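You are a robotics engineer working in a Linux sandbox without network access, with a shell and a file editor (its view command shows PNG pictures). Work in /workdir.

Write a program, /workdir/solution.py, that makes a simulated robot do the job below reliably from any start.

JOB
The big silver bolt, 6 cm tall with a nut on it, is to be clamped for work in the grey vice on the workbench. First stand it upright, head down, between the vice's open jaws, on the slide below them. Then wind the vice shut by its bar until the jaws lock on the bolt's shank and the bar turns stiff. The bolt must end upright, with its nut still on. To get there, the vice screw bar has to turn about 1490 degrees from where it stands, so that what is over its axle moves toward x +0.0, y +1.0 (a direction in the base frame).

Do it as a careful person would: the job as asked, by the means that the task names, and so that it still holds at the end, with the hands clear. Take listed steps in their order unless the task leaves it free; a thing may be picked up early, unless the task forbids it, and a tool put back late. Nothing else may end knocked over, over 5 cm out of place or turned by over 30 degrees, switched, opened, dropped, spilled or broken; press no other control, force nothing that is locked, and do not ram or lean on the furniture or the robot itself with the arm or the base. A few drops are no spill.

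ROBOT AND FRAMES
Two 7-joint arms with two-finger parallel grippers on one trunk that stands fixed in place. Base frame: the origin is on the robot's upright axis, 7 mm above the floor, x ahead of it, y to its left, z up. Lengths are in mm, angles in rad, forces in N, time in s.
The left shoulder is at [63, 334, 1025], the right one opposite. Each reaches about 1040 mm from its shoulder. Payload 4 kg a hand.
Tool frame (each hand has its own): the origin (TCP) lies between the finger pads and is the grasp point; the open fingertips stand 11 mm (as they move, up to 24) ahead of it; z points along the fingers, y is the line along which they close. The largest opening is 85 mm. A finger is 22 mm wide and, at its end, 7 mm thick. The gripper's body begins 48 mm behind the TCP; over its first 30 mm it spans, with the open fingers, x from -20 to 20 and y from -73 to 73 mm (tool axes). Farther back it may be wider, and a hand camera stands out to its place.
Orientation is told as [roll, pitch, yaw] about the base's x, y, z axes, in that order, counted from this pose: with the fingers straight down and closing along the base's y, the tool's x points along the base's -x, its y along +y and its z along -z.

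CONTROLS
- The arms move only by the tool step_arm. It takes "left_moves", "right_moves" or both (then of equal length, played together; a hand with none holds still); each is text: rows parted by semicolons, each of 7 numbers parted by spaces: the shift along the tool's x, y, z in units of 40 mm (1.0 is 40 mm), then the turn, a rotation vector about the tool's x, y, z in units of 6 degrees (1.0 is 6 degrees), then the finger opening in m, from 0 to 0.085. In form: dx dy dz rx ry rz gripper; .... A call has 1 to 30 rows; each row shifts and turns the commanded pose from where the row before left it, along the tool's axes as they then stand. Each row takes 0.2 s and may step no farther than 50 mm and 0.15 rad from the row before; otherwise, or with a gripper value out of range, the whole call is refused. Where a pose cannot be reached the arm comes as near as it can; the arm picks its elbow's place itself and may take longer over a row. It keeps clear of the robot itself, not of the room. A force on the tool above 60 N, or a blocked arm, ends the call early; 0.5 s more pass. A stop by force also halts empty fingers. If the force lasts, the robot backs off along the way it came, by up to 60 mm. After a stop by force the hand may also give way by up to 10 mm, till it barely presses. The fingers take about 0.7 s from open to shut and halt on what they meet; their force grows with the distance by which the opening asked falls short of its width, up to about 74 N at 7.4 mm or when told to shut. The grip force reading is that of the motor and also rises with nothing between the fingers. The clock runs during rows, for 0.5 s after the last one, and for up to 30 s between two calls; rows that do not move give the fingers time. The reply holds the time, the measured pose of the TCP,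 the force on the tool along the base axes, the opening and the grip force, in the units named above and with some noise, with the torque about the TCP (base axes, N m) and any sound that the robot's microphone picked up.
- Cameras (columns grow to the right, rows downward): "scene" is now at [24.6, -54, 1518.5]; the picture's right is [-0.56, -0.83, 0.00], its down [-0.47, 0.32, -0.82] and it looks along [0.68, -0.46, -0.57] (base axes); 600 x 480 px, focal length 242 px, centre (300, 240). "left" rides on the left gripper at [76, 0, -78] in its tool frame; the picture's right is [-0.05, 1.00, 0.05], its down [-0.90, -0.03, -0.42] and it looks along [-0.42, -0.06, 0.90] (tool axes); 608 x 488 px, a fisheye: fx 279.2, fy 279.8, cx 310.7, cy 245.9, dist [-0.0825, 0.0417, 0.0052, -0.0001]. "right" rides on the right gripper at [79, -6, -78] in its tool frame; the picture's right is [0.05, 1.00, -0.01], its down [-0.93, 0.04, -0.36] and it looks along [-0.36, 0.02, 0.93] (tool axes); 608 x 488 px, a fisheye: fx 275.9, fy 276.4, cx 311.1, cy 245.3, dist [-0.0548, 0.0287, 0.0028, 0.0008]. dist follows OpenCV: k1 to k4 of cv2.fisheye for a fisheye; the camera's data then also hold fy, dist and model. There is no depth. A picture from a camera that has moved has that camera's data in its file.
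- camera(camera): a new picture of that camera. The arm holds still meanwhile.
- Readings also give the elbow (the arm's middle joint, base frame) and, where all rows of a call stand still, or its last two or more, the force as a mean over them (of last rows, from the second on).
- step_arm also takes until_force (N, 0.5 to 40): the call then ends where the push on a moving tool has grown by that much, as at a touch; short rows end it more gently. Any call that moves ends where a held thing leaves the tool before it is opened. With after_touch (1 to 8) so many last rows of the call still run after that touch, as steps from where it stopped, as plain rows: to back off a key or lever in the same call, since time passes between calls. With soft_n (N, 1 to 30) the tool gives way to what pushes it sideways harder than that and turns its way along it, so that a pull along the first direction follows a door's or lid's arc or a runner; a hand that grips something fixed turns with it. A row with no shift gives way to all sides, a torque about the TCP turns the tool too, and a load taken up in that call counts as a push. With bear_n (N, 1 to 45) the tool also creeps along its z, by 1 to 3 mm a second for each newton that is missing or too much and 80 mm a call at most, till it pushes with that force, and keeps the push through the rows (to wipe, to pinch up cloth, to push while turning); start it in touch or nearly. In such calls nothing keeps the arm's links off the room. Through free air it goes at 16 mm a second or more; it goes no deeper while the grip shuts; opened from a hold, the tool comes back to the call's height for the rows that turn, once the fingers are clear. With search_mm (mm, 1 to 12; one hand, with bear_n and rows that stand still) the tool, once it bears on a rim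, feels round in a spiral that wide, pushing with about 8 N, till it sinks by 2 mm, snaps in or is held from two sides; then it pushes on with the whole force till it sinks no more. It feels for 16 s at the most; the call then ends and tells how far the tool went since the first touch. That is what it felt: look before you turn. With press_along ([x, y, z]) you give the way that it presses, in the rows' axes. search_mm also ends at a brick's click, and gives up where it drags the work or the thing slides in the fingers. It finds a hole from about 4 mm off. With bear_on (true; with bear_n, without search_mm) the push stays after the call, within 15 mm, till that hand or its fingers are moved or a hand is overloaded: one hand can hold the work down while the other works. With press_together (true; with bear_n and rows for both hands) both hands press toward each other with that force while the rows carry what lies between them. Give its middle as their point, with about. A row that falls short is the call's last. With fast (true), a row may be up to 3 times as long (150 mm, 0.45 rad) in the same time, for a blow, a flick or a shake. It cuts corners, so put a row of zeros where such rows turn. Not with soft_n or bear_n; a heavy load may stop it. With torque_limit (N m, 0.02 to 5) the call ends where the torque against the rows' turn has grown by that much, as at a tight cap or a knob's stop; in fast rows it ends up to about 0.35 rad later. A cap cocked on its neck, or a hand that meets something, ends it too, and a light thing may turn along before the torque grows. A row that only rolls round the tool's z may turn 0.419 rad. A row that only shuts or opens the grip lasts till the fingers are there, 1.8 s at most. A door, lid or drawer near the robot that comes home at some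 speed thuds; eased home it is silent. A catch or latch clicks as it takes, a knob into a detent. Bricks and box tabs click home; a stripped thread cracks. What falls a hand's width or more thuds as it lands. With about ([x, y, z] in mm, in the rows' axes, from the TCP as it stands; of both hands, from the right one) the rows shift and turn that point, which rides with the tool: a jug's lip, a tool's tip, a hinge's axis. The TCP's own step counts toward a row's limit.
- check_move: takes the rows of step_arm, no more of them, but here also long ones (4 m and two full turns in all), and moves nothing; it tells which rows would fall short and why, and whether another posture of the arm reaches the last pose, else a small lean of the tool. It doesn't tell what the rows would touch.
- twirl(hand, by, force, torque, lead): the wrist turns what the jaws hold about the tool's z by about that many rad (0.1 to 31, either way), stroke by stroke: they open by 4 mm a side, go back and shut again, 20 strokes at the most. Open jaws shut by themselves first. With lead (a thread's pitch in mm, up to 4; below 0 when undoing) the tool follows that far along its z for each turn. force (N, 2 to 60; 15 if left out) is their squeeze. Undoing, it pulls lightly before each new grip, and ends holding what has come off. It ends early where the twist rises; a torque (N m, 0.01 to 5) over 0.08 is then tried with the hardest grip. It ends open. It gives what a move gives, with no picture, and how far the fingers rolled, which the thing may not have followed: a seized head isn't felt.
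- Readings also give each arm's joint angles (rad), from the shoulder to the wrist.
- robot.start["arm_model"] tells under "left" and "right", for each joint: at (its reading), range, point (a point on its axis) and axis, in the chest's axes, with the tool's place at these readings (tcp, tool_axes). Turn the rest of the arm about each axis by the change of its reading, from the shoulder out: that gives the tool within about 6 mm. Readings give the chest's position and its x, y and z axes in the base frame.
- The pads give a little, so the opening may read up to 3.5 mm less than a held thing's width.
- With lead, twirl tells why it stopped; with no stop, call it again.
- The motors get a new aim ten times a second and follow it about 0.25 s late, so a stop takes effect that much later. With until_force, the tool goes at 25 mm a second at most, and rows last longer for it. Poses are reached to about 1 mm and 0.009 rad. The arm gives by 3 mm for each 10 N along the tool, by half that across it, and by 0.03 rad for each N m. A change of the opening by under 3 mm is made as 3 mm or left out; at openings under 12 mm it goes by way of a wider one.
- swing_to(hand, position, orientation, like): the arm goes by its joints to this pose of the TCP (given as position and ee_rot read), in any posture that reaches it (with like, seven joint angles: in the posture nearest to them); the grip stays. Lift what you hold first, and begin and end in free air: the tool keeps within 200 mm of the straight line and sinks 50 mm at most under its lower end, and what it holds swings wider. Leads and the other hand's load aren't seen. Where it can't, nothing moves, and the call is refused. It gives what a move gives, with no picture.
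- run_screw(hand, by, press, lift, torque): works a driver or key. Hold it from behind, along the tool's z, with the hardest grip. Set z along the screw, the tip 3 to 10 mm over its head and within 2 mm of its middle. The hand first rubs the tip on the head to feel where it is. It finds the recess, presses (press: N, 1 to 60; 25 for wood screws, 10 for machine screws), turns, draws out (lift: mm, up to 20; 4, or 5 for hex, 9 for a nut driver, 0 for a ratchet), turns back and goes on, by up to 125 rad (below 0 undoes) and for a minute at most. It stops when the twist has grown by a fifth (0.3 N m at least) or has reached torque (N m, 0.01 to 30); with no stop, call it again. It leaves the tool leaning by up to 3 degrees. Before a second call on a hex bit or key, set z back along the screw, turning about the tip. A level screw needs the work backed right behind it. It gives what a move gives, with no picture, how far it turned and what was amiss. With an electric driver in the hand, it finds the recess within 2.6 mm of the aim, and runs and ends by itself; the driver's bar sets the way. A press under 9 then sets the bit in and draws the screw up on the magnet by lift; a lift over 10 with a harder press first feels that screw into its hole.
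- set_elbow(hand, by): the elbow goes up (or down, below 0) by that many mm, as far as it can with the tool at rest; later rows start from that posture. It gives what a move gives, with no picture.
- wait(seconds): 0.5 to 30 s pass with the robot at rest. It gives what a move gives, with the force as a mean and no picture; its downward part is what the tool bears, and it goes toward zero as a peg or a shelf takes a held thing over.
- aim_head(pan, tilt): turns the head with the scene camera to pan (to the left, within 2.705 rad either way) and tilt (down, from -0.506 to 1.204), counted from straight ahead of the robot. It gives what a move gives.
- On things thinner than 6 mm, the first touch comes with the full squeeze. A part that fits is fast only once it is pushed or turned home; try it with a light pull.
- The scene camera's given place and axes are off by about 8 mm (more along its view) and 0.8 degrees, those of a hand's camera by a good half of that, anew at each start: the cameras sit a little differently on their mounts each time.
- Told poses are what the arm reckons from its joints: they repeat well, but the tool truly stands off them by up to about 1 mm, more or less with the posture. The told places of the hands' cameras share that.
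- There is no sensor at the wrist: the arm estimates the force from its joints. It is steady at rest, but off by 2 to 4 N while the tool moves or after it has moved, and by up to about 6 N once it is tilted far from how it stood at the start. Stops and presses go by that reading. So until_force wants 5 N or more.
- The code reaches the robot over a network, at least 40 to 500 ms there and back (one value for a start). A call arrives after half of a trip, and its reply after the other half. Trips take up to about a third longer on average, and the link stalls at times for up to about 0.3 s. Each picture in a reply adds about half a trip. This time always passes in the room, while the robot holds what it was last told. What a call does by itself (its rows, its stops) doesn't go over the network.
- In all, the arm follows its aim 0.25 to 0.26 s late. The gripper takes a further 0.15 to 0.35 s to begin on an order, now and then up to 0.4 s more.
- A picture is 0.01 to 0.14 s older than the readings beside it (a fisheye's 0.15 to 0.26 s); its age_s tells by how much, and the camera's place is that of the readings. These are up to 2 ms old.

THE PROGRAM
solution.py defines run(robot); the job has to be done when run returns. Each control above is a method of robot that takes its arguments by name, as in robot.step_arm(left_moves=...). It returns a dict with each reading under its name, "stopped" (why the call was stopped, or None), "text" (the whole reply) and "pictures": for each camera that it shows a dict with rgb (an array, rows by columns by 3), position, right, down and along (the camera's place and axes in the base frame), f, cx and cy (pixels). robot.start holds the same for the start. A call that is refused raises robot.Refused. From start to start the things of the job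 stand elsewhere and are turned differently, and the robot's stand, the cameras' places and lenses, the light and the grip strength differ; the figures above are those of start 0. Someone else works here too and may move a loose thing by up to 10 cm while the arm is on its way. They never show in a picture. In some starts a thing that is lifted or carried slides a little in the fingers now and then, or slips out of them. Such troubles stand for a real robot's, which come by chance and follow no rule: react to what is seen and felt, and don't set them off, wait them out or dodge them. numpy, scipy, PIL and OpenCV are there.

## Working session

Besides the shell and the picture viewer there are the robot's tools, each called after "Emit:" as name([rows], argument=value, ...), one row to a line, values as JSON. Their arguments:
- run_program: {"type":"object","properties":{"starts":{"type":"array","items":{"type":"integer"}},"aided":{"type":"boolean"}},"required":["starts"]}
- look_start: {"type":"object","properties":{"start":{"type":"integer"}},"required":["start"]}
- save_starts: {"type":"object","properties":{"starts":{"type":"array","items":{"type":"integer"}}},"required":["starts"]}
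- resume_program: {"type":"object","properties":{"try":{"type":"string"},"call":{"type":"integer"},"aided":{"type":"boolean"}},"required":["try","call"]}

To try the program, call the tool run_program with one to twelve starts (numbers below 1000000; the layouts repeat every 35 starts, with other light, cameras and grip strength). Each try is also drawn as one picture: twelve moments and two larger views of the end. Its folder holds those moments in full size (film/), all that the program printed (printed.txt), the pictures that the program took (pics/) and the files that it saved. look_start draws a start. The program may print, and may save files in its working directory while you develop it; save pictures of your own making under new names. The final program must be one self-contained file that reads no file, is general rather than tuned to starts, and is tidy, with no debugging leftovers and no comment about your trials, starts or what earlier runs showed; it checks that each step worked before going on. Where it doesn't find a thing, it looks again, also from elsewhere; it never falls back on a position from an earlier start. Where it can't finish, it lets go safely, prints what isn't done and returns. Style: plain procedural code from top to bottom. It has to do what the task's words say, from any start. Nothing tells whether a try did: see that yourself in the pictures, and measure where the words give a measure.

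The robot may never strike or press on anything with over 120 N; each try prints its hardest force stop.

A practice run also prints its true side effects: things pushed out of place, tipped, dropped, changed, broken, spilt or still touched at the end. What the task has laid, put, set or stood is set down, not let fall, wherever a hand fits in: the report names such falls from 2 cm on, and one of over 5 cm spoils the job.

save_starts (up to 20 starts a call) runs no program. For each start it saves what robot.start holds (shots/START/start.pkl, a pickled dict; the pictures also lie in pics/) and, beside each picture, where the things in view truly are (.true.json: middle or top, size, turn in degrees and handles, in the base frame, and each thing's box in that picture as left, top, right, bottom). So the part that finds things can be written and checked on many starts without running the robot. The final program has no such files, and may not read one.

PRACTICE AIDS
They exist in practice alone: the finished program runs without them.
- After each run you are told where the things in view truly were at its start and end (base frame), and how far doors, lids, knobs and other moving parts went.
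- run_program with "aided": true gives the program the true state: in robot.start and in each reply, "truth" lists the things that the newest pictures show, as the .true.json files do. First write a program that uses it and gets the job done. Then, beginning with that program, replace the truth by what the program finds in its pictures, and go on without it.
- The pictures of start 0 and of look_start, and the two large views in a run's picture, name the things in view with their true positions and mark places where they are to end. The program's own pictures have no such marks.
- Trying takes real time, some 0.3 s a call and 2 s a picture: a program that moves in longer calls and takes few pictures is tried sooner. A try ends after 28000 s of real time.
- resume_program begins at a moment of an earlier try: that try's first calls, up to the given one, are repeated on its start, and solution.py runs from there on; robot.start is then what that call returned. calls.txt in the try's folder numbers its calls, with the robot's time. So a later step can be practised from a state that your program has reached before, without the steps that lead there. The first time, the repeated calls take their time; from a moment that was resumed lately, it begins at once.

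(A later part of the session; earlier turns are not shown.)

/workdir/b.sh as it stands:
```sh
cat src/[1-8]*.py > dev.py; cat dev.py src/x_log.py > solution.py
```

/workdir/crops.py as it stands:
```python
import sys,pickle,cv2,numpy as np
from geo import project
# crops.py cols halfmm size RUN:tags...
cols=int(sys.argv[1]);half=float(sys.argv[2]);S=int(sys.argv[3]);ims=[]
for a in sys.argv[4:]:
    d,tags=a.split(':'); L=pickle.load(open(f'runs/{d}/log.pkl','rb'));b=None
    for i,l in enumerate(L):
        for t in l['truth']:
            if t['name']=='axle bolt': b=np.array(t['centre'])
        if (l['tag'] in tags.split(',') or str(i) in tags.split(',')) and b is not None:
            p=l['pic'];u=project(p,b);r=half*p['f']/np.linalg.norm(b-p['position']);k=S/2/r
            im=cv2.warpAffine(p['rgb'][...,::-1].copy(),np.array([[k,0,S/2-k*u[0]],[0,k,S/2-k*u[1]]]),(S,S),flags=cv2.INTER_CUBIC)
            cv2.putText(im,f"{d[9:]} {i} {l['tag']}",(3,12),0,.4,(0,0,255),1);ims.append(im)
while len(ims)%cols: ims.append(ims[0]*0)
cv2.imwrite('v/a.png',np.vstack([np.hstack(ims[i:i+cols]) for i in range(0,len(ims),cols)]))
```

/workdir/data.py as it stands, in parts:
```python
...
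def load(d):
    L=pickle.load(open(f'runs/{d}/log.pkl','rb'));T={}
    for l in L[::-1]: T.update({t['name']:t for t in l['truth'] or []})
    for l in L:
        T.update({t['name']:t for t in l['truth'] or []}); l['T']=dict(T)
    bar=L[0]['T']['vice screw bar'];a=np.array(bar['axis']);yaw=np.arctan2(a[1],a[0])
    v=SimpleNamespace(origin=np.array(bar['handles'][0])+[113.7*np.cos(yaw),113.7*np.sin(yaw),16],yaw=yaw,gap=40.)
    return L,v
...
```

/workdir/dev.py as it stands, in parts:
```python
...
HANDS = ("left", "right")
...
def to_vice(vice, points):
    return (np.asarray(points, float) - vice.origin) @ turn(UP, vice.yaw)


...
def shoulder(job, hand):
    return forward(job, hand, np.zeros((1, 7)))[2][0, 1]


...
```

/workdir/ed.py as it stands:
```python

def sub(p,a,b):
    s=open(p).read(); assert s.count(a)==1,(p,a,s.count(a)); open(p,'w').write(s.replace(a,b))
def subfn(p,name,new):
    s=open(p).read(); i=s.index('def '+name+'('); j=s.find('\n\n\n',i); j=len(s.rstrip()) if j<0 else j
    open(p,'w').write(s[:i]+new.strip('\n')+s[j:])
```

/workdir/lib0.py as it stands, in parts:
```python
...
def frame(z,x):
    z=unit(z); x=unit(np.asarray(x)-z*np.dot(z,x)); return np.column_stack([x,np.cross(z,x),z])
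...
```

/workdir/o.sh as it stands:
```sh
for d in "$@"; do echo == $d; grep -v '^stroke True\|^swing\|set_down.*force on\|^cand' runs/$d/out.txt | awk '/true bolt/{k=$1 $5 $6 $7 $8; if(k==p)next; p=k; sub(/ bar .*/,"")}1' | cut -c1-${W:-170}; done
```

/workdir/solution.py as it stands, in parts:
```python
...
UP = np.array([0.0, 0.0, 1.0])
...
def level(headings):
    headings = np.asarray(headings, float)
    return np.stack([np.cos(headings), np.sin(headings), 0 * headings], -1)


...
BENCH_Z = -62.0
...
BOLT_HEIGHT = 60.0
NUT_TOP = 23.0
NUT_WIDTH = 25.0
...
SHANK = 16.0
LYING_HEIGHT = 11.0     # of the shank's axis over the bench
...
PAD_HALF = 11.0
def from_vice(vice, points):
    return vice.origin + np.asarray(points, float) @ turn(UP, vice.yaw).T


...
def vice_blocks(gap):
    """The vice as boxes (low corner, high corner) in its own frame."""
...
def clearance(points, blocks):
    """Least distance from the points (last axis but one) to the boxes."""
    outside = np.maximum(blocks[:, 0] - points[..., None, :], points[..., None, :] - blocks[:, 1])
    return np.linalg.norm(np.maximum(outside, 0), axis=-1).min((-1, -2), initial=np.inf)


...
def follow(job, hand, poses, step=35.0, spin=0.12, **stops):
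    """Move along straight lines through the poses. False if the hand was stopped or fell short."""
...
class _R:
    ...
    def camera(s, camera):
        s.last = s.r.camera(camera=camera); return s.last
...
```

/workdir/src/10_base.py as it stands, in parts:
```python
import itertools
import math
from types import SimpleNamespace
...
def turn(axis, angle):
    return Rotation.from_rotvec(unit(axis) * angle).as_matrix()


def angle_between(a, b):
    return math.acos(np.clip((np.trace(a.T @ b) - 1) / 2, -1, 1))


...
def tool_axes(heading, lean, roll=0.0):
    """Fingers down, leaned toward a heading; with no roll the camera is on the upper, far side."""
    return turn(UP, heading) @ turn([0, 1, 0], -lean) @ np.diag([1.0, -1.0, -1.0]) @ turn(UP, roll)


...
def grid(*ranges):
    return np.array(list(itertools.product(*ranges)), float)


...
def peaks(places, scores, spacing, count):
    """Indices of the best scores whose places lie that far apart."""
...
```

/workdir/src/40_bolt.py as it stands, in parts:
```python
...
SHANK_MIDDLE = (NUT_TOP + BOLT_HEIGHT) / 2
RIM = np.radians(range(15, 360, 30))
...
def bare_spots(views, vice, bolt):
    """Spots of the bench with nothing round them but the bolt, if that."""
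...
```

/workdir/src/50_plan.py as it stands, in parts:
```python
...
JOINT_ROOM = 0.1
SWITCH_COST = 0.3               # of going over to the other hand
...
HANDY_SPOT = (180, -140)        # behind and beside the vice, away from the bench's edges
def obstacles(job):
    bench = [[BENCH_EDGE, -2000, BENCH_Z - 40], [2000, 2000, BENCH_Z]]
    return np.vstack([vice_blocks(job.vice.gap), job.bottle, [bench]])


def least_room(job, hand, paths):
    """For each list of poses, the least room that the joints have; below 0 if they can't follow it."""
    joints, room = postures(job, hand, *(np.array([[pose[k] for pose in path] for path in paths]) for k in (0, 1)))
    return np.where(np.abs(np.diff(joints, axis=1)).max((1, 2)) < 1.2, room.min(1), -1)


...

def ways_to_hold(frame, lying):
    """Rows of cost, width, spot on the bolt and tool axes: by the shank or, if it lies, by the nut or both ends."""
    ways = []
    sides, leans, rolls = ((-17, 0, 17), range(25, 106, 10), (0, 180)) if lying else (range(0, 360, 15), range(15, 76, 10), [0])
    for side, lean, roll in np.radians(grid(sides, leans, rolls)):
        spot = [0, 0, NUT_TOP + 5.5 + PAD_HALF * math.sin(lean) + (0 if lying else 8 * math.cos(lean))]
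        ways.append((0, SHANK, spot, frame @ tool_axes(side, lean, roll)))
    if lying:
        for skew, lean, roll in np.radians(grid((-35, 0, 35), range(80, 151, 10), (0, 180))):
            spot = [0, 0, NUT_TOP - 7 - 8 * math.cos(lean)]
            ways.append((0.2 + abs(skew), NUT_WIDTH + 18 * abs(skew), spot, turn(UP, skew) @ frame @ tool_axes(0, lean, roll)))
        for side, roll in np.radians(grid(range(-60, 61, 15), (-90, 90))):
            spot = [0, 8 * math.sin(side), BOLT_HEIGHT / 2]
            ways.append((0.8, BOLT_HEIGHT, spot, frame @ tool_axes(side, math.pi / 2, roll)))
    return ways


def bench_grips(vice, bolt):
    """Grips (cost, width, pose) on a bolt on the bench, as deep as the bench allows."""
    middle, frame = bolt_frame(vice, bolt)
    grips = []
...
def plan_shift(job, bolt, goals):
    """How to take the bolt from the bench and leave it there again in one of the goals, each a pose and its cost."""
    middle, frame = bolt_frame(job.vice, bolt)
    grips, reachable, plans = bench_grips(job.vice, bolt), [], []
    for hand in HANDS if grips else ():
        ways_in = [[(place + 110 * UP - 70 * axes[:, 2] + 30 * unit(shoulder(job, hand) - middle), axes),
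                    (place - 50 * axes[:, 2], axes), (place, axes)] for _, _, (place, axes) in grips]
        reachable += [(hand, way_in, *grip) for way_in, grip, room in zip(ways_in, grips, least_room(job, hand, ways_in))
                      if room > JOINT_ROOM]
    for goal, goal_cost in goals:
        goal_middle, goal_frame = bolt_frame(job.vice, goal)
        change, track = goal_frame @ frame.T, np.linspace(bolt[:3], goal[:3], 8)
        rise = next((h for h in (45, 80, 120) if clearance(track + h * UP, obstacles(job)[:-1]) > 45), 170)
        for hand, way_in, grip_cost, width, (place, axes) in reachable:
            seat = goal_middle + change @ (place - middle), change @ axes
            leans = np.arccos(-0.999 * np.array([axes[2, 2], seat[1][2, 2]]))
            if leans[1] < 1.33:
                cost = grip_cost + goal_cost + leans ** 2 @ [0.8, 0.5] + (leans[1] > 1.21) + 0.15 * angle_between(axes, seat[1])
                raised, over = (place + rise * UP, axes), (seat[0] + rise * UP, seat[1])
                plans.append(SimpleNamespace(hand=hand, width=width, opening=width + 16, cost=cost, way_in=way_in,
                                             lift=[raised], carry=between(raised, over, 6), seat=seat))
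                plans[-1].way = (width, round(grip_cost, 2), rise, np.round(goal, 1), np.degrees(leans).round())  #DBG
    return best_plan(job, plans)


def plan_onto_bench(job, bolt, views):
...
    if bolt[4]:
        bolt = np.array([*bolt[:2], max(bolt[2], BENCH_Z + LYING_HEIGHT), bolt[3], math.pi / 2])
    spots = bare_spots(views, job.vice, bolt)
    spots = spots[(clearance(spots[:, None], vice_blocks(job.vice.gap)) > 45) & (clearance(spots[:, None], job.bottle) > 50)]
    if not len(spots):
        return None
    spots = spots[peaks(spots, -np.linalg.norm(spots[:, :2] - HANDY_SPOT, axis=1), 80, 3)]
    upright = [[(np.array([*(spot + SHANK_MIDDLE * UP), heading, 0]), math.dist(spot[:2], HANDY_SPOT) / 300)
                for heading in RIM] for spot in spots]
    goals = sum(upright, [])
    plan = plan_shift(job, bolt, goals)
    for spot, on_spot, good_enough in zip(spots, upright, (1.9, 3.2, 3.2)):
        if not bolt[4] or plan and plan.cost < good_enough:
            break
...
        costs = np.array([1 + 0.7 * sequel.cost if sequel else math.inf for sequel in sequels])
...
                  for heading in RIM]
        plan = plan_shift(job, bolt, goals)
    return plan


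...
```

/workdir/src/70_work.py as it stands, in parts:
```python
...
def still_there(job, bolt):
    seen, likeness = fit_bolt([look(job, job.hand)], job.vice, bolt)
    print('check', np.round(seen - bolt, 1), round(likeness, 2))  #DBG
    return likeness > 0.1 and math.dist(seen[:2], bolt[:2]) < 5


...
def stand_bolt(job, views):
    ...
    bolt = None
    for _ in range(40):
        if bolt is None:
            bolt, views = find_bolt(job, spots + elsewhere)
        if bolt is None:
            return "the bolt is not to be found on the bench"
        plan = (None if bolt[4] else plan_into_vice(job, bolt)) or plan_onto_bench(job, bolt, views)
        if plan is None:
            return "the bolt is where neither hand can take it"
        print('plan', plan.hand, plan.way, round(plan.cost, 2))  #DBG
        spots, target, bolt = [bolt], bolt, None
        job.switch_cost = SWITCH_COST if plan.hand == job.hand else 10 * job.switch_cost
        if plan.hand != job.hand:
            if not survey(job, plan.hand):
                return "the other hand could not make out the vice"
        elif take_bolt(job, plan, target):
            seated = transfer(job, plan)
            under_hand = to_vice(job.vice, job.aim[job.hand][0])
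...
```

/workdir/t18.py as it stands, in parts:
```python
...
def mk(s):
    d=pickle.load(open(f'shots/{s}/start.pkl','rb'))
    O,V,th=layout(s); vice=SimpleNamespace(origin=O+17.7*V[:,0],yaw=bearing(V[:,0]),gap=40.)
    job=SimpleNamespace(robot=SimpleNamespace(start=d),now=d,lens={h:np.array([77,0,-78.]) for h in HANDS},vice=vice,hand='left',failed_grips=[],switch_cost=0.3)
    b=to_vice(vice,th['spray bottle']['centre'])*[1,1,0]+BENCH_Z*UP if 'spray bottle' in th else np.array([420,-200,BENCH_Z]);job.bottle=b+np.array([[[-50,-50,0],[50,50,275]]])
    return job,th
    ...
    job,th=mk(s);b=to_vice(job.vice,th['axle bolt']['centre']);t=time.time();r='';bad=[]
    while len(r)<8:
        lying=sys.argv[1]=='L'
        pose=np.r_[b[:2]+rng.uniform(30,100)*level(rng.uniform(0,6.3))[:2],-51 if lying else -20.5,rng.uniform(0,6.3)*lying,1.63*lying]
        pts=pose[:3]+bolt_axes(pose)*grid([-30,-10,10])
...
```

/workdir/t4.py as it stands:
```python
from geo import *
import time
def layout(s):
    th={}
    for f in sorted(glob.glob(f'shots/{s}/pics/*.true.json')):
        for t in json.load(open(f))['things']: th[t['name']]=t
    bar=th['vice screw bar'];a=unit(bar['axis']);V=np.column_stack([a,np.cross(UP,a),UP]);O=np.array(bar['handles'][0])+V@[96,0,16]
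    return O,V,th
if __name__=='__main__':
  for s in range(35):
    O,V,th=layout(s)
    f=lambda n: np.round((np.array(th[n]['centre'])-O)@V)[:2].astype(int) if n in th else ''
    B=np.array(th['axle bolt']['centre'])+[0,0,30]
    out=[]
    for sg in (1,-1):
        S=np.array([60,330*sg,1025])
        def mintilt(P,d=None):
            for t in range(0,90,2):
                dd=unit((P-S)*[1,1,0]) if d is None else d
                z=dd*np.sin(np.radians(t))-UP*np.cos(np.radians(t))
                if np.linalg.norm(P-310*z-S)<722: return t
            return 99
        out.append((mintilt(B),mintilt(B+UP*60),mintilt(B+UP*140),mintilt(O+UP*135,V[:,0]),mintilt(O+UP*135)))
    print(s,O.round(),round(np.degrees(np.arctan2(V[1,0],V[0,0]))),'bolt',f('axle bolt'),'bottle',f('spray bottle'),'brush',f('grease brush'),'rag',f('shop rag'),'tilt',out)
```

```bash
cd /workdir && python - <<'E'
from ed import *
W='src/70_work.py'
sub(W,'''            return "the bolt is where neither hand can take it"
''','''            on_slide = bolt[2] > 0
            return None if on_slide else "the bolt is where neither hand can take it"
''')
E
cat > src/x_moved.py <<'E'


_fb, _tr, _n = find_bolt, transfer, [0, 0]
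def find_bolt(job, spots):
    bolt, views = _fb(job, spots)
    if bolt is not None and _n[0] < 3:
        rng = np.random.default_rng(int(abs(job.vice.origin[0]) * 1000) + _n[0])
        while True:
            b = bolt.copy(); b[:2] += (9, 22, 70)[_n[0]] * level(rng.uniform(0, 6.3))[:2]
            if clearance(b[None, :3] - 30 * UP, vice_blocks(40)) > 15 and b[0] > 10: break
        print('plan moved by', (b - bolt).round()); bolt = b; _n[0] += 1
    return bolt, views
def transfer(job, plan):
    ok = _tr(job, plan)
    if ok and plan.opening == 46 and not _n[1]:
        _n[1] = 1; return False
    return ok
E
sh b.sh; cat src/x_moved.py >> solution.py
```

```text
(no output)
```

Emit:
run_program(starts=[2,12,24], aided=true)

```text
start 2: the program ran to its end; ended at 316 s after 138 calls; force stops 0; side effects: axle bolt tipped; picture: runs/020_start2/film.png
truly, at the start (base frame, mm): axle bolt middle [754.0, 84.0, 884.0], turned -107.0 degrees; vice jaws top [524.0, -36.0, 916.0], turned -47.0 degrees; vice screw bar middle [455.0, -101.0, 900.0], turned to 2280.0 degrees (shut 0.0, open 200.0); vice jaw middle [526.0, -34.0, 917.0], slid to 38.0 (shut 0.0, open 80.0); axle nut middle [754.0, 84.0, 871.0], turned -107.0 degrees
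truly, at the end (base frame, mm): axle bolt middle [972.0, 77.0, 866.0], turned -125.0 degrees; vice screw bar middle [455.0, -101.0, 900.0], turned to 2280.0 degrees (shut 0.0, open 200.0)
truly, parts that move: vice screw bar turns from 0 (shut) to 200 (open) degrees: 2280 at the start, 2280 to 2280 on the way, 2280 at the end; vice jaw slides from 0 (shut) to 80 (open) mm: 38 at the start, 38 to 38 on the way, 38 at the end; spray bottle trigger turns from 0 (shut) to 20 (open) degrees: -0 at the start, -0 to -0 on the way, -0 at the end; cleaner power switch turns from -9 (shut) to 9 (open) degrees: -9 at the start, -9 to -9 on the way, -9 at the end; cleaner start button slides from 0 (shut) to 2 (open) mm: -0 at the start, -0 to -0 on the way, -0 at the end; cleaner timer dial turns from 0 (shut) to 180 (open) degrees: 0 at the start, 0 to 0 on the way, 0 at the end; cleaner lid turns from 0 (shut) to 105 (open) degrees: -0 at the start, -0 to -0 on the way, -0 at the end
Not done: the bolt is where neither hand can take it; it is not in the vice, and the vice is not wound shut.

start 12: the program ran to its end; ended at 620 s after 248 calls; force stops 0; side effects: none; picture: runs/020_start12/film.png
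truly, at the start (base frame, mm): axle bolt middle [665.0, -110.0, 886.0], turned 168.0 degrees; vice screw bar middle [613.0, 124.0, 902.0], turned to 2280.0 degrees (shut 0.0, open 200.0); parts scale middle [450.0, -667.0, 865.0], turned -83.0 degrees; parts scale tare button middle [371.0, -732.0, 875.0], slid to -0.0 (shut 0.0, open 2.0); cleaner timer dial middle [661.0, -589.0, 919.0], turned to 0.0 degrees (shut 0.0, open 180.0); cleaner start button middle [715.0, -551.0, 914.0], slid to -0.0 (shut 0.0, open 2.0); cleaner lid middle [769.0, -626.0, 1032.0], turned to -0.0 degrees (shut 0.0, open 105.0); cleaner power switch middle [750.0, -514.0, 916.0], turned to -9.0 degrees (shut -9.0, open 9.0); ultrasonic cleaner middle [770.0, -627.0, 941.0], turned -135.0 degrees; steel parts dish middle [658.0, -826.0, 877.0], turned -135.0 degrees; grease tin middle [704.0, -439.0, 876.0], turned -140.0 degrees; channel bracket middle [451.0, -919.0, 874.0], turned 59.0 degrees; stepped clamp middle [339.0, -912.0, 862.0], turned -13.0 degrees; scouring pad middle [516.0, -288.0, 861.0]; tall panel bracket middle [439.0, -962.0, 874.0], turned -177.0 degrees; vice jaw middle [681.0, 55.0, 919.0], slid to 38.0 (shut 0.0, open 80.0)
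truly, at the end (base frame, mm): axle bolt middle [687.0, 50.0, 948.0], turned -180.0 degrees; vice screw bar middle [631.0, 105.0, 902.0], turned to 703.0 degrees (shut 0.0, open 200.0)
truly, parts that move: vice screw bar turns from 0 (shut) to 200 (open) degrees: 2280 at the start, 703 to 2280 on the way, 703 at the end; parts scale tare button slides from 0 (shut) to 2 (open) mm: -0 at the start, -0 to -0 on the way, -0 at the end; cleaner timer dial turns from 0 (shut) to 180 (open) degrees: 0 at the start, 0 to 0 on the way, 0 at the end; cleaner start button slides from 0 (shut) to 2 (open) mm: -0 at the start, -0 to -0 on the way, -0 at the end; cleaner lid turns from 0 (shut) to 105 (open) degrees: -0 at the start, -0 to -0 on the way, -0 at the end; cleaner power switch turns from -9 (shut) to 9 (open) degrees: -9 at the start, -9 to -9 on the way, -9 at the end; vice jaw slides from 0 (shut) to 80 (open) mm: 38 at the start, 11.7 to 38 on the way, 11.7 at the end; spray bottle trigger turns from 0 (shut) to 20 (open) degrees: -0 at the start, -0 to -0 on the way, -0 at the end
Done: the bolt stands clamped in the vice.

start 24: the program ran to its end; ended at 558 s after 213 calls; force stops 0; side effects: none; picture: runs/020_start24/film.png
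truly, at the start (base frame, mm): axle bolt middle [852.0, -65.0, 881.0], turned -41.0 degrees; vice screw bar middle [535.0, 61.0, 897.0], turned to 2280.0 degrees (shut 0.0, open 200.0); vice jaw middle [631.0, 50.0, 913.0], slid to 38.0 (shut 0.0, open 80.0); scouring pad middle [716.0, -322.0, 856.0]
truly, at the end (base frame, mm): axle bolt middle [639.0, 50.0, 943.0], turned -21.0 degrees; vice screw bar middle [561.0, 58.0, 897.0], turned to 702.5 degrees (shut 0.0, open 200.0)
truly, parts that move: vice screw bar turns from 0 (shut) to 200 (open) degrees: 2280 at the start, 702.5 to 2280 on the way, 702.5 at the end; vice jaw slides from 0 (shut) to 80 (open) mm: 38 at the start, 11.7 to 38 on the way, 11.7 at the end; spray bottle trigger turns from 0 (shut) to 20 (open) degrees: -0 at the start, -0 to -0 on the way, -0 at the end; cleaner power switch turns from -9 (shut) to 9 (open) degrees: -9 at the start, -9 to -9 on the way, -9 at the end; cleaner start button slides from 0 (shut) to 2 (open) mm: -0 at the start, -0 to -0 on the way, -0 at the end; cleaner timer dial turns from 0 (shut) to 180 (open) degrees: 0 at the start, 0 to 0 on the way, 0 at the end; cleaner lid turns from 0 (shut) to 105 (open) degrees: -0 at the start, -0 to -0 on the way, -0 at the end
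Done: the bolt stands clamped in the vice.
```

```bash
cd /workdir && W=105 sh o.sh 020_start2 020_start12 020_start24 | grep -v '^fit\|wind_shut\|sweep\|^stroke\|between\|still_there\|^bolt\|^Done' | sed 's/array//; s/  */ /g' | awk '/true bolt/{k=$5 $6 $7; if(k==p)next; p=k}1'
```

```text
== 020_start2
 find_bolt 82.0 true bolt [231.4 -72.8 -31.6] 0
plan moved by [ 4. -8. 0. 0. 0.]
plan left [-30. 20.] 0.25
check [0. 0.2 0. 0. 0. ] 0.1
check [-3.8 7.3 0. 0. 0. ] 0.51
plan moved by [-13. -17. 0. 0. 0.]
plan left [-30. 20.] 0.25
check [-2.1 -0.4 0. 0. 0. ] 0.08
plan moved by [-28. -64. 0. 0. 0.]
plan left [-60. 20.] 0.32
check [ 0.8 -5.1 0. 0. 0. ] 0.11
plan left [-30. 20.] 0.25
check [-0.2 0. 0. 0. 0. ] 0.56
check [0.2 0.4 0. 0. 0. ] 0.5
 ! transfer 240.7 row 30 (left hand): the held thing left the tool [ 0. -0.1 0.2] [228. -72. 147.] [2
transfer False [228. -72. 147.]
 find_bolt 251.8 true bolt [ 383.7 -229. -49.6] 90
Not done: the bolt is where neither hand can take it; it is not in the vice, and the vice is not wound sh
== 020_start12
 find_bolt 94.2 true bolt [ 90.5 -128.6 -31.4] 0
plan moved by [-0. -9. 0. 0. 0.]
plan left [-15. 20.] 0.53
 find_bolt 170.0 true bolt [ 88.3 -126.6 -31. ] 0
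plan moved by [-22. 0. 0. 0. 0.]
plan left [-30. 20.] 0.28
check [ 3.2 -5.4 0. 0. 0. ] 0.03
plan moved by [ 57. -40. 0. 0. 0.]
plan left [ 0. 24.] 0.27
check [-1.3 2.2 0. 0. 0. ] 0.01
plan left [-15. 20.] 0.25
check [-1.7 0. 0. 0. 0. ] 0.49
check [-1.5 0.4 0. 0. 0. ] 0.56
seated [-0.3 -0.4 3. ]
transfer False [-24. -1. 127.]
tip [-20.375 -0.125 59. ] 0.65
plan left [0. 8.] 0.62
 ! transfer 336.4 row 10 (left hand): the held thing left the tool [ 0.5 0.1 -44.4] [-21. 0. 98.]
transfer False [-21. 0. 127.]
tip [-21.25 0. 60.25] 0.48
plan left [0. 8.] 0.6
seated [ 0.5 -0.4 0. ]
transfer True [-21. 0. 127.]
tip [-19.125 0.375 57.5 ] 0.66
tip [-7.125 0.5 60.75 ] 0.46
== 020_start24
 find_bolt 79.9 true bolt [216.1 -88.9 -30.9] 0
plan moved by [7. 5. 0. 0. 0.]
plan left [-15. 40.] 0.6
check [-2.2 1.7 0. 0. 0. ] 0.01
plan moved by [ -9. -20. 0. 0. 0.]
plan left [-15. 36.] 0.58
check [2.8 0.4 0. 0. 0. ] 0.1
check [-0.9 1.3 0. 0. 0. ] 0.09
 find_bolt 160.8 true bolt [228.2 -97.6 -30.9] 0
plan moved by [70. 5. 0. 0. 0.]
plan left [-15. 52.] 0.89
check [2.2 0.9 0. 0. 0. ] 0.02
plan left [-15. 40.] 0.61
check [-0.8 0.2 0. 0. 0. ] 0.56
check [-0.9 -0.2 0. 0. 0. ] 0.46
seated [-0.3 -0.7 -0.4]
transfer False [-29. -1. 127.]
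tip [-20.75 -0.625 61.25 ] 0.68
plan left [0. 4.] 0.54
seated [ 0.1 0.5 -0.8]
transfer True [-21. 1. 127.]
tip [-20. 0.75 61. ] 0.69
tip [-7.375 1. 60.25 ] 0.57
```

```bash
cd /workdir && cat runs/01[0-9]*/out.txt | grep '^check' | awk '{print $NF}' | sort -n | awk '{a[NR]=$1}END{for(i=1;i<=30;i++)printf "%s ",a[i]; print NR}'; grep '^check.* 0.[012][0-9]*$' runs/01[0-5789]*/out.txt | cut -c6-90; grep '^bolt' runs/020_start2/out.txt | tail -1 | cut -c1-120; cat > t25.py <<'E'
from t18 import *
L=pickle.load(open('runs/020_start2/log.pkl','rb'));e=L[-1];print(len(L),e['bottle'])
job,th=mk(2);job.bottle=e['bottle'];print([to_vice(job.vice,shoulder(job,h))[:2].round() for h in HANDS])
E
python t25.py; python crops.py 4 130 230 020_start2:$(python -c "
import pickle;n=len(pickle.load(open('runs/020_start2/log.pkl','rb')));print(','.join(map(str,range(n-4,n))))")
```

```text
-0.03 0.0 0.0 0.01 0.03 0.06 0.11 0.12 0.14 0.22 0.22 0.22 0.23 0.23 0.23 0.23 0.24 0.24 0.25 0.26 0.26 0.26 0.27 0.28 0.28 0.28 0.29 0.3 0.3 0.3 257
013_start18/out.txt:check [ 0.2 -1.3 -7.1  0.   0. ] 0.0
013_start28/out.txt:check [-0.2  2.2 -3.2 -0.2  0. ] 0.22
013_start28/out.txt:check [-1.5 -0.4 -7.3  0.   0.1] 0.0
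018_start17/out.txt:check [ 0.4 -0.2  0.   0.   0. ] 0.23
bolt [ 382.257675   -217.62788237] 4 [([381.1, -217.7, -50.2, 1.8, 1.5], 0.58), ([381.3, -220.1, -49.3, 4.8, 1.3], 0.36)
39 [[[ 424. -208.  -62.]
  [ 524. -108.  213.]]]
[array([-100.,  589.]), array([-560.,  101.])]
```

View /workdir/v/a.png

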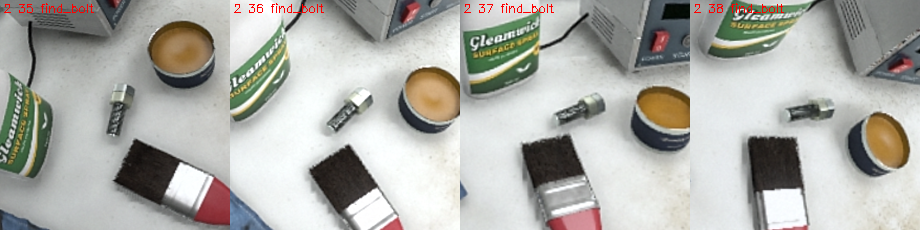

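```bash
cd /workdir && cat >> t25.py <<'E'
p=plan_onto_bench(job,np.array([381.1, -217.7, -50.2, 1.8, 1.5]),[]);print(p and (p.hand,p.way,round(p.cost,1)))
E
python t25.py | tail -1; python - <<'E'
from ed import *
sub('src/50_plan.py','obstacles(job)[:-1]) > 45','vice_blocks(job.vice.gap)) > 45')
sub('src/70_work.py','likeness > 0.1 and','likeness > 0.15 and')
E
sh b.sh; python t25.py | tail -1; for f in runs/01[0-9]*/out.txt runs/020*/out.txt; do awk -v f=$f '/true bolt/{s=$0; sub(/.*true bolt \[/,"",s); sub(/ bar.*/,"",s); gsub(/\]/,"",s); split(s,a," "); if(w&&t==0)printf "h%d:%s%d ", h, (a[4]>20?"T":"u"), sqrt((a[1]-x)^2+(a[2]-y)^2); w=0; x=a[1];y=a[2];t=a[4]} /! transfer.*left the tool/{s=$0; sub(/.*tool \[[^]]*\] \[/,"",s); sub(/\].*/,"",s); split(s,a," "); h=a[3]; w=1}' $f; done | tr ' ' '\n' | sort -t h -k2 -n | tr '\n' ' '
```

```text
None
('left', (16.0, 1.46, 45, array([ 170. , -140. ,  -20.5,    6. ,    0. ]), array([48., 45.])), 4.0)
h29:u2 h43:T52 h45:T64 h45:u1 h50:T61 h69:T61 h98:u0 h99:T83 h129:u1 h142:T69 h143:T72 h147:T218 
```

```bash
cd /workdir && cat > f.sh <<'E'
cat src/[1-8]*.py | grep -v '#DBG' | python -c "import sys; open('solution.py','w').write(sys.stdin.read().rstrip()+'\n')"
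E
sh f.sh; wc solution.py; awk 'length>120{print FILENAME": "$0}' src/[1-8]*.py | grep -v DBG; python -m pyflakes solution.py 2>&1 | head; python - <<'E'
import re,ast
s=open('/workdir/solution.py').read()
for n in ast.parse(s).body:
    nm=n.name if isinstance(n,ast.FunctionDef) else n.targets[0].id if isinstance(n,ast.Assign) else None
    if nm and len(re.findall(r'\b'+nm+r'\b',s))<2: print('unused',nm)
    if isinstance(n,ast.FunctionDef):
        st={x.id for x in ast.walk(n) if isinstance(x,ast.Name) and isinstance(x.ctx,ast.Store)}|{a.arg for a in n.args.args}
        ld={x.id for x in ast.walk(n) if isinstance(x,ast.Name) and isinstance(x.ctx,ast.Load)}
        if st-ld-{'_'}: print(nm,st-ld-{'_'})
E
sed -e 's/rng.uniform(30,100)/rng.uniform(100,200)/; s/len(r)<8/len(r)<6/' t18.py > t18f.py; (timeout 3000 python t18f.py L 0 2 3 4 8 10 12 14 18 22 27 32 > l.txt 2>&1 &)
```

```text
 1146  7039 55485 solution.py
src/10_base.py:     return list(zip(start[0] + shares * (goal[0] - start[0]), start[1] @ Rotation.from_rotvec(shares * twist).as_matrix()))
src/35_vice.py:         places = ([distance, 0, height] + grid(range(-30, 31, 5), range(-900, 901, 5), range(-30, 31, 10))) @ turn(UP, yaw).T
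src/40_bolt.py:         poses = np.array([[*place, *way] for place in places[np.argsort(-contrast)[:16000 // len(ways)]] for way in ways])
src/50_plan.py:     sides, leans, rolls = ((-17, 0, 17), range(25, 106, 10), (0, 180)) if lying else (range(0, 360, 15), range(15, 76, 10), [0])
src/50_plan.py:             ways.append((0.2 + abs(skew), NUT_WIDTH + 18 * abs(skew), spot, turn(UP, skew) @ frame @ tool_axes(0, lean, roll)))
src/50_plan.py:         reachable += [(hand, way_in, *grip) for way_in, grip, room in zip(ways_in, grips, least_room(job, hand, ways_in))
src/50_plan.py:                 cost = grip_cost + goal_cost + leans ** 2 @ [0.8, 0.5] + (leans[1] > 1.21) + 0.15 * angle_between(axes, seat[1])
src/50_plan.py:     spots = spots[(clearance(spots[:, None], vice_blocks(job.vice.gap)) > 45) & (clearance(spots[:, None], job.bottle) > 50)]
src/50_plan.py:         sequels = [plan_shift(job, np.array([*(spot + LYING_HEIGHT * UP), heading, math.pi / 2]), on_spot) for heading in RIM]
src/50_plan.py:         goals += [(np.array([*(spot + (LYING_HEIGHT + 5) * UP), heading, math.pi / 2]), min(costs + 2 * np.arccos(np.cos(RIM - heading))))
src/70_work.py:         follow(job, hand, [(place, down[0][1]) for place in from_vice(vice, [[x, y - 3, z + 10], [x, y - 3, top], [x, 0, top]])])
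python3.13: No module named pyflakes
unused run
```

```bash
cd /workdir && python - <<'E'
from ed import *
P='src/50_plan.py'
sub('src/10_base.py','''    return list(zip(start[0] + shares * (goal[0] - start[0]), start[1] @ Rotation.from_rotvec(shares * twist).as_matrix()))''',
'''    places = start[0] + shares * (goal[0] - start[0])
    return list(zip(places, start[1] @ Rotation.from_rotvec(shares * twist).as_matrix()))''')
sub('src/10_base.py','import itertools\n','''"""Stand the big bolt, head down, between the vice's jaws and wind the vice shut on it.

The vice and the bolt are found by fitting their outlines to several pictures from a hand's camera.
The bolt is carried by its shank and set down by touch; if it has been moved or gets away, it is looked
for again, and stood up if it has tipped. The shut fingers then sweep the bar round until it is stiff.
Lengths are in mm and angles in rad. A hand's pose is (place, axes) in the base frame.
"""
import itertools
''')
sub('src/35_vice.py','''        places = ([distance, 0, height] + grid(range(-30, 31, 5), range(-900, 901, 5), range(-30, 31, 10))) @ turn(UP, yaw).T
''','''        shifts = grid(range(-30, 31, 5), range(-900, 901, 5), range(-30, 31, 10))
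        places = ([distance, 0, height] + shifts) @ turn(UP, yaw).T
''')
sub('src/40_bolt.py','''        poses = np.array([[*place, *way] for place in places[np.argsort(-contrast)[:16000 // len(ways)]] for way in ways])
''','''        darkest = places[np.argsort(-contrast)[:16000 // len(ways)]]
        poses = np.array([[*place, *way] for place in darkest for way in ways])
''')
subfn(P,'ways_to_hold','''
def ways_to_hold(frame, lying):
    """Rows of cost, width, spot on the bolt and tool axes: by the shank or, if it lies, by the nut or both ends."""
    ways = []
    if not lying:
        for side, lean in np.radians(grid(range(0, 360, 15), range(15, 76, 10))):
            spot = [0, 0, NUT_TOP + 5.5 + PAD_HALF * math.sin(lean) + 8 * math.cos(lean)]
            ways.append((0, SHANK, spot, frame @ tool_axes(side, lean)))
        return ways
    for side, lean, roll in np.radians(grid((-17, 0, 17), range(25, 106, 10), (0, 180))):
        spot = [0, 0, NUT_TOP + 5.5 + PAD_HALF * math.sin(lean)]
        ways.append((0, SHANK, spot, frame @ tool_axes(side, lean, roll)))
    for skew, lean, roll in np.radians(grid((-35, 0, 35), range(80, 151, 10), (0, 180))):
        spot, width = [0, 0, NUT_TOP - 7 - 8 * math.cos(lean)], NUT_WIDTH + 18 * abs(skew)
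        ways.append((0.2 + abs(skew), width, spot, turn(UP, skew) @ frame @ tool_axes(0, lean, roll)))
    for side, roll in np.radians(grid(range(-60, 61, 15), (-90, 90))):
        spot = [0, 8 * math.sin(side), BOLT_HEIGHT / 2]
        ways.append((0.8, BOLT_HEIGHT, spot, frame @ tool_axes(side, math.pi / 2, roll)))
    return ways
''')
sub(P,'''        reachable += [(hand, way_in, *grip) for way_in, grip, room in zip(ways_in, grips, least_room(job, hand, ways_in))
                      if room > JOINT_ROOM]
''','''        rooms = least_room(job, hand, ways_in)
        reachable += [(hand, way_in, *grip) for way_in, grip, room in zip(ways_in, grips, rooms) if room > JOINT_ROOM]
''')
sub(P,'''                cost = grip_cost + goal_cost + leans ** 2 @ [0.8, 0.5] + (leans[1] > 1.21) + 0.15 * angle_between(axes, seat[1])
''','''                cost = grip_cost + goal_cost + 0.15 * angle_between(axes, seat[1])
                cost += leans ** 2 @ [0.8, 0.5] + (leans[1] > 1.21)
''')
subfn(P,'plan_onto_bench','''
def lying_pose(spot, heading, height=LYING_HEIGHT):
    return np.array([spot[0], spot[1], BENCH_Z + height, heading, math.pi / 2])


def plan_onto_bench(job, bolt, views):
    """How to stand the bolt on a bare spot near the vice, or else to lay it the better way round for that."""
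    if bolt[4]:
        bolt = lying_pose(bolt, bolt[3], max(bolt[2] - BENCH_Z, LYING_HEIGHT))
    spots = bare_spots(views, job.vice, bolt)
    spots = spots[clearance(spots[:, None], np.vstack([vice_blocks(job.vice.gap), job.bottle])) > 45]
    if not len(spots):
        return None
    spots = spots[peaks(spots, -np.linalg.norm(spots[:, :2] - HANDY_SPOT, axis=1), 80, 3)]
    upright = [[(np.array([*(spot + SHANK_MIDDLE * UP), heading, 0]), math.dist(spot[:2], HANDY_SPOT) / 300)
                for heading in RIM] for spot in spots]
    goals = sum(upright, [])
    plan = plan_shift(job, bolt, goals)
    for spot, on_spot, good_enough in zip(spots, upright, (1.9, 3.2, 3.2)):
        if not bolt[4] or plan and plan.cost < good_enough:
            break
        sequels = [plan_shift(job, lying_pose(spot, heading), on_spot) for heading in RIM]
        costs = np.array([1 + 0.7 * sequel.cost if sequel else math.inf for sequel in sequels])
        for heading in RIM:
            still_to_turn = np.arccos(np.cos(RIM - heading))
            goals.append((lying_pose(spot, heading, LYING_HEIGHT + 5), min(costs + 2 * still_to_turn)))
        plan = plan_shift(job, bolt, goals)
    return plan
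''')
sub('src/70_work.py','''        follow(job, hand, [(place, down[0][1]) for place in from_vice(vice, [[x, y - 3, z + 10], [x, y - 3, top], [x, 0, top]])])
''','''        way_up = from_vice(vice, [[x, y - 3, z + 10], [x, y - 3, top], [x, 0, top]])
        follow(job, hand, [(place, down[0][1]) for place in way_up])
''')
E
sh b.sh; sh f.sh; awk 'length>120' solution.py; python -c "import solution"; sed -n '/^def wind_shut/,$p' solution.py
```

```text
def wind_shut(job):
    """Turn the bar by half turns until it is stiff. Returns what went wrong, or None."""
    choice = plan_strokes(job)
    if choice is None:
        return "the bar is out of reach"
    hand, lean = choice
    if hand != job.hand and not survey(job, hand):
        return "the winding hand could not make out the vice"
    vice, begin = job.vice, -90
    job.grip[hand] = 0
    if not travel(job, stroke_poses(vice, vice.gap, lean, begin)[0][0]):
        return "the hand could not get to the bar"
    for _ in range(math.ceil((vice.gap - SHANK) / (SCREW_LEAD / 2)) + 6):
        down, arc = stroke_poses(vice, vice.gap, lean, begin)
        there = (follow(job, hand, down[:1]) or travel(job, down[0])) and follow(job, hand, down[1:], until_force=15)
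        swept = there and sweep(job, arc)
        stiff = there and bool(job.now["stopped"])
        x, y, z = to_vice(vice, job.aim[hand][0])
        top = to_vice(vice, down[0][0])[2]
        way_up = from_vice(vice, [[x, y - 3, z + 10], [x, y - 3, top], [x, 0, top]])
        follow(job, hand, [(place, down[0][1]) for place in way_up])
        gap, support = measure_gap([look(job, hand)], vice, vice.gap + np.arange(-5.5, 1.6, 0.25))
        vice.gap = gap if support > 0.2 else vice.gap - swept * SCREW_LEAD / 2
        if stiff and vice.gap < SHANK + 0.8:
            return None
        begin = -66 if swept else -90
    return "the bar did not turn stiff with the jaws on the shank"


# ---------------------------------------------------------------- the job

def do_job(job):
    """Returns what is left undone, or None."""
    for hand in HANDS:
        lift_clear(job, hand)
    for hand in sorted(HANDS, key=lambda hand: -job.aim[hand][0][1] * shoulder(job, hand)[1]):
        swing(job, hand, *rest_pose(job, hand))
    views = find_vice(job)
    if views is None:
        return "the vice was not found, so the bolt is not clamped"
    trouble = stand_bolt(job, views)
    if trouble:
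        return trouble + "; it is not in the vice, and the vice is not wound shut"
    trouble = wind_shut(job)
    if trouble:
        return trouble + "; the bolt is in the vice, but not clamped"
    if bolt_between_jaws(job)[0] is None:
        return "the vice is wound tight, but the bolt is not seen upright in it"
    return None


def withdraw(job):
    """Leave the bolt, if it is still held, on what lies under it, and take the hand away."""
    if holds_bolt(job):
        move(job, job.hand, job.aim[job.hand][0] - 200 * UP, step=5, until_force=6)
        let_go(job, job.now[job.hand + "_opening"] + 16)
    park(job)


def run(robot):
    job = SimpleNamespace(robot=robot, now=robot.start, hand=None, vice=None, bottle=None, failed_grips=[],
                          switch_cost=SWITCH_COST,
                          mount={}, aim={}, lens={}, grip=dict.fromkeys(HANDS, WIDE_OPEN))
    for hand in HANDS:
        place, axes = job.aim[hand] = measured_pose(job, hand)
        job.lens[hand] = (robot.start["pictures"][hand]["position"] - place) @ axes
    try:
        trouble = do_job(job)
    except robot.Refused as refusal:
        trouble = f"the robot refused a move ({refusal}), so the bolt may not be clamped"
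    if job.hand:
        withdraw(job)
    print(f"Not done: {trouble}." if trouble else "Done: the bolt stands clamped in the vice.")
```

```bash
cd /workdir && python - <<'E'
from ed import *
sub('src/70_work.py','''                          switch_cost=SWITCH_COST,
                          mount={}''','''                          switch_cost=SWITCH_COST, mount={}''')
E
sh b.sh; sh f.sh; cat l.txt | sed 's/array//g; s/  */ /g' | cut -c1-200
```

```text
0 [169. -99. -32.] NSNESS 32 [] 
2 [232. -71. -32.] LNSSSN 31 [] 
3 [ 275. -122. -32.] LSLLSS 17 [] 
4 [ 36. -197. -32.] SLLSSL 11 [] 
8 [198. -32. -32.] SSSESL 26 [] 
10 [ 279. -140. -32.] EE--NE 60 [([ 372.7, -280. , -51. , 2.7, 1.6]), ([ 370.3, -312.7, -51. , 2.1, 1.6])] [ 420. -200. 76.]
12 [ 91. -128. -32.] L-S-SS 59 [([215.7, -17.2, -51. , 5.6, 1.6]), ([138.2, -11.4, -51. , 4.2, 1.6])] [ 420. -200. 76.]
14 [217. -70. -32.] SSNSSS 5 [] 
```

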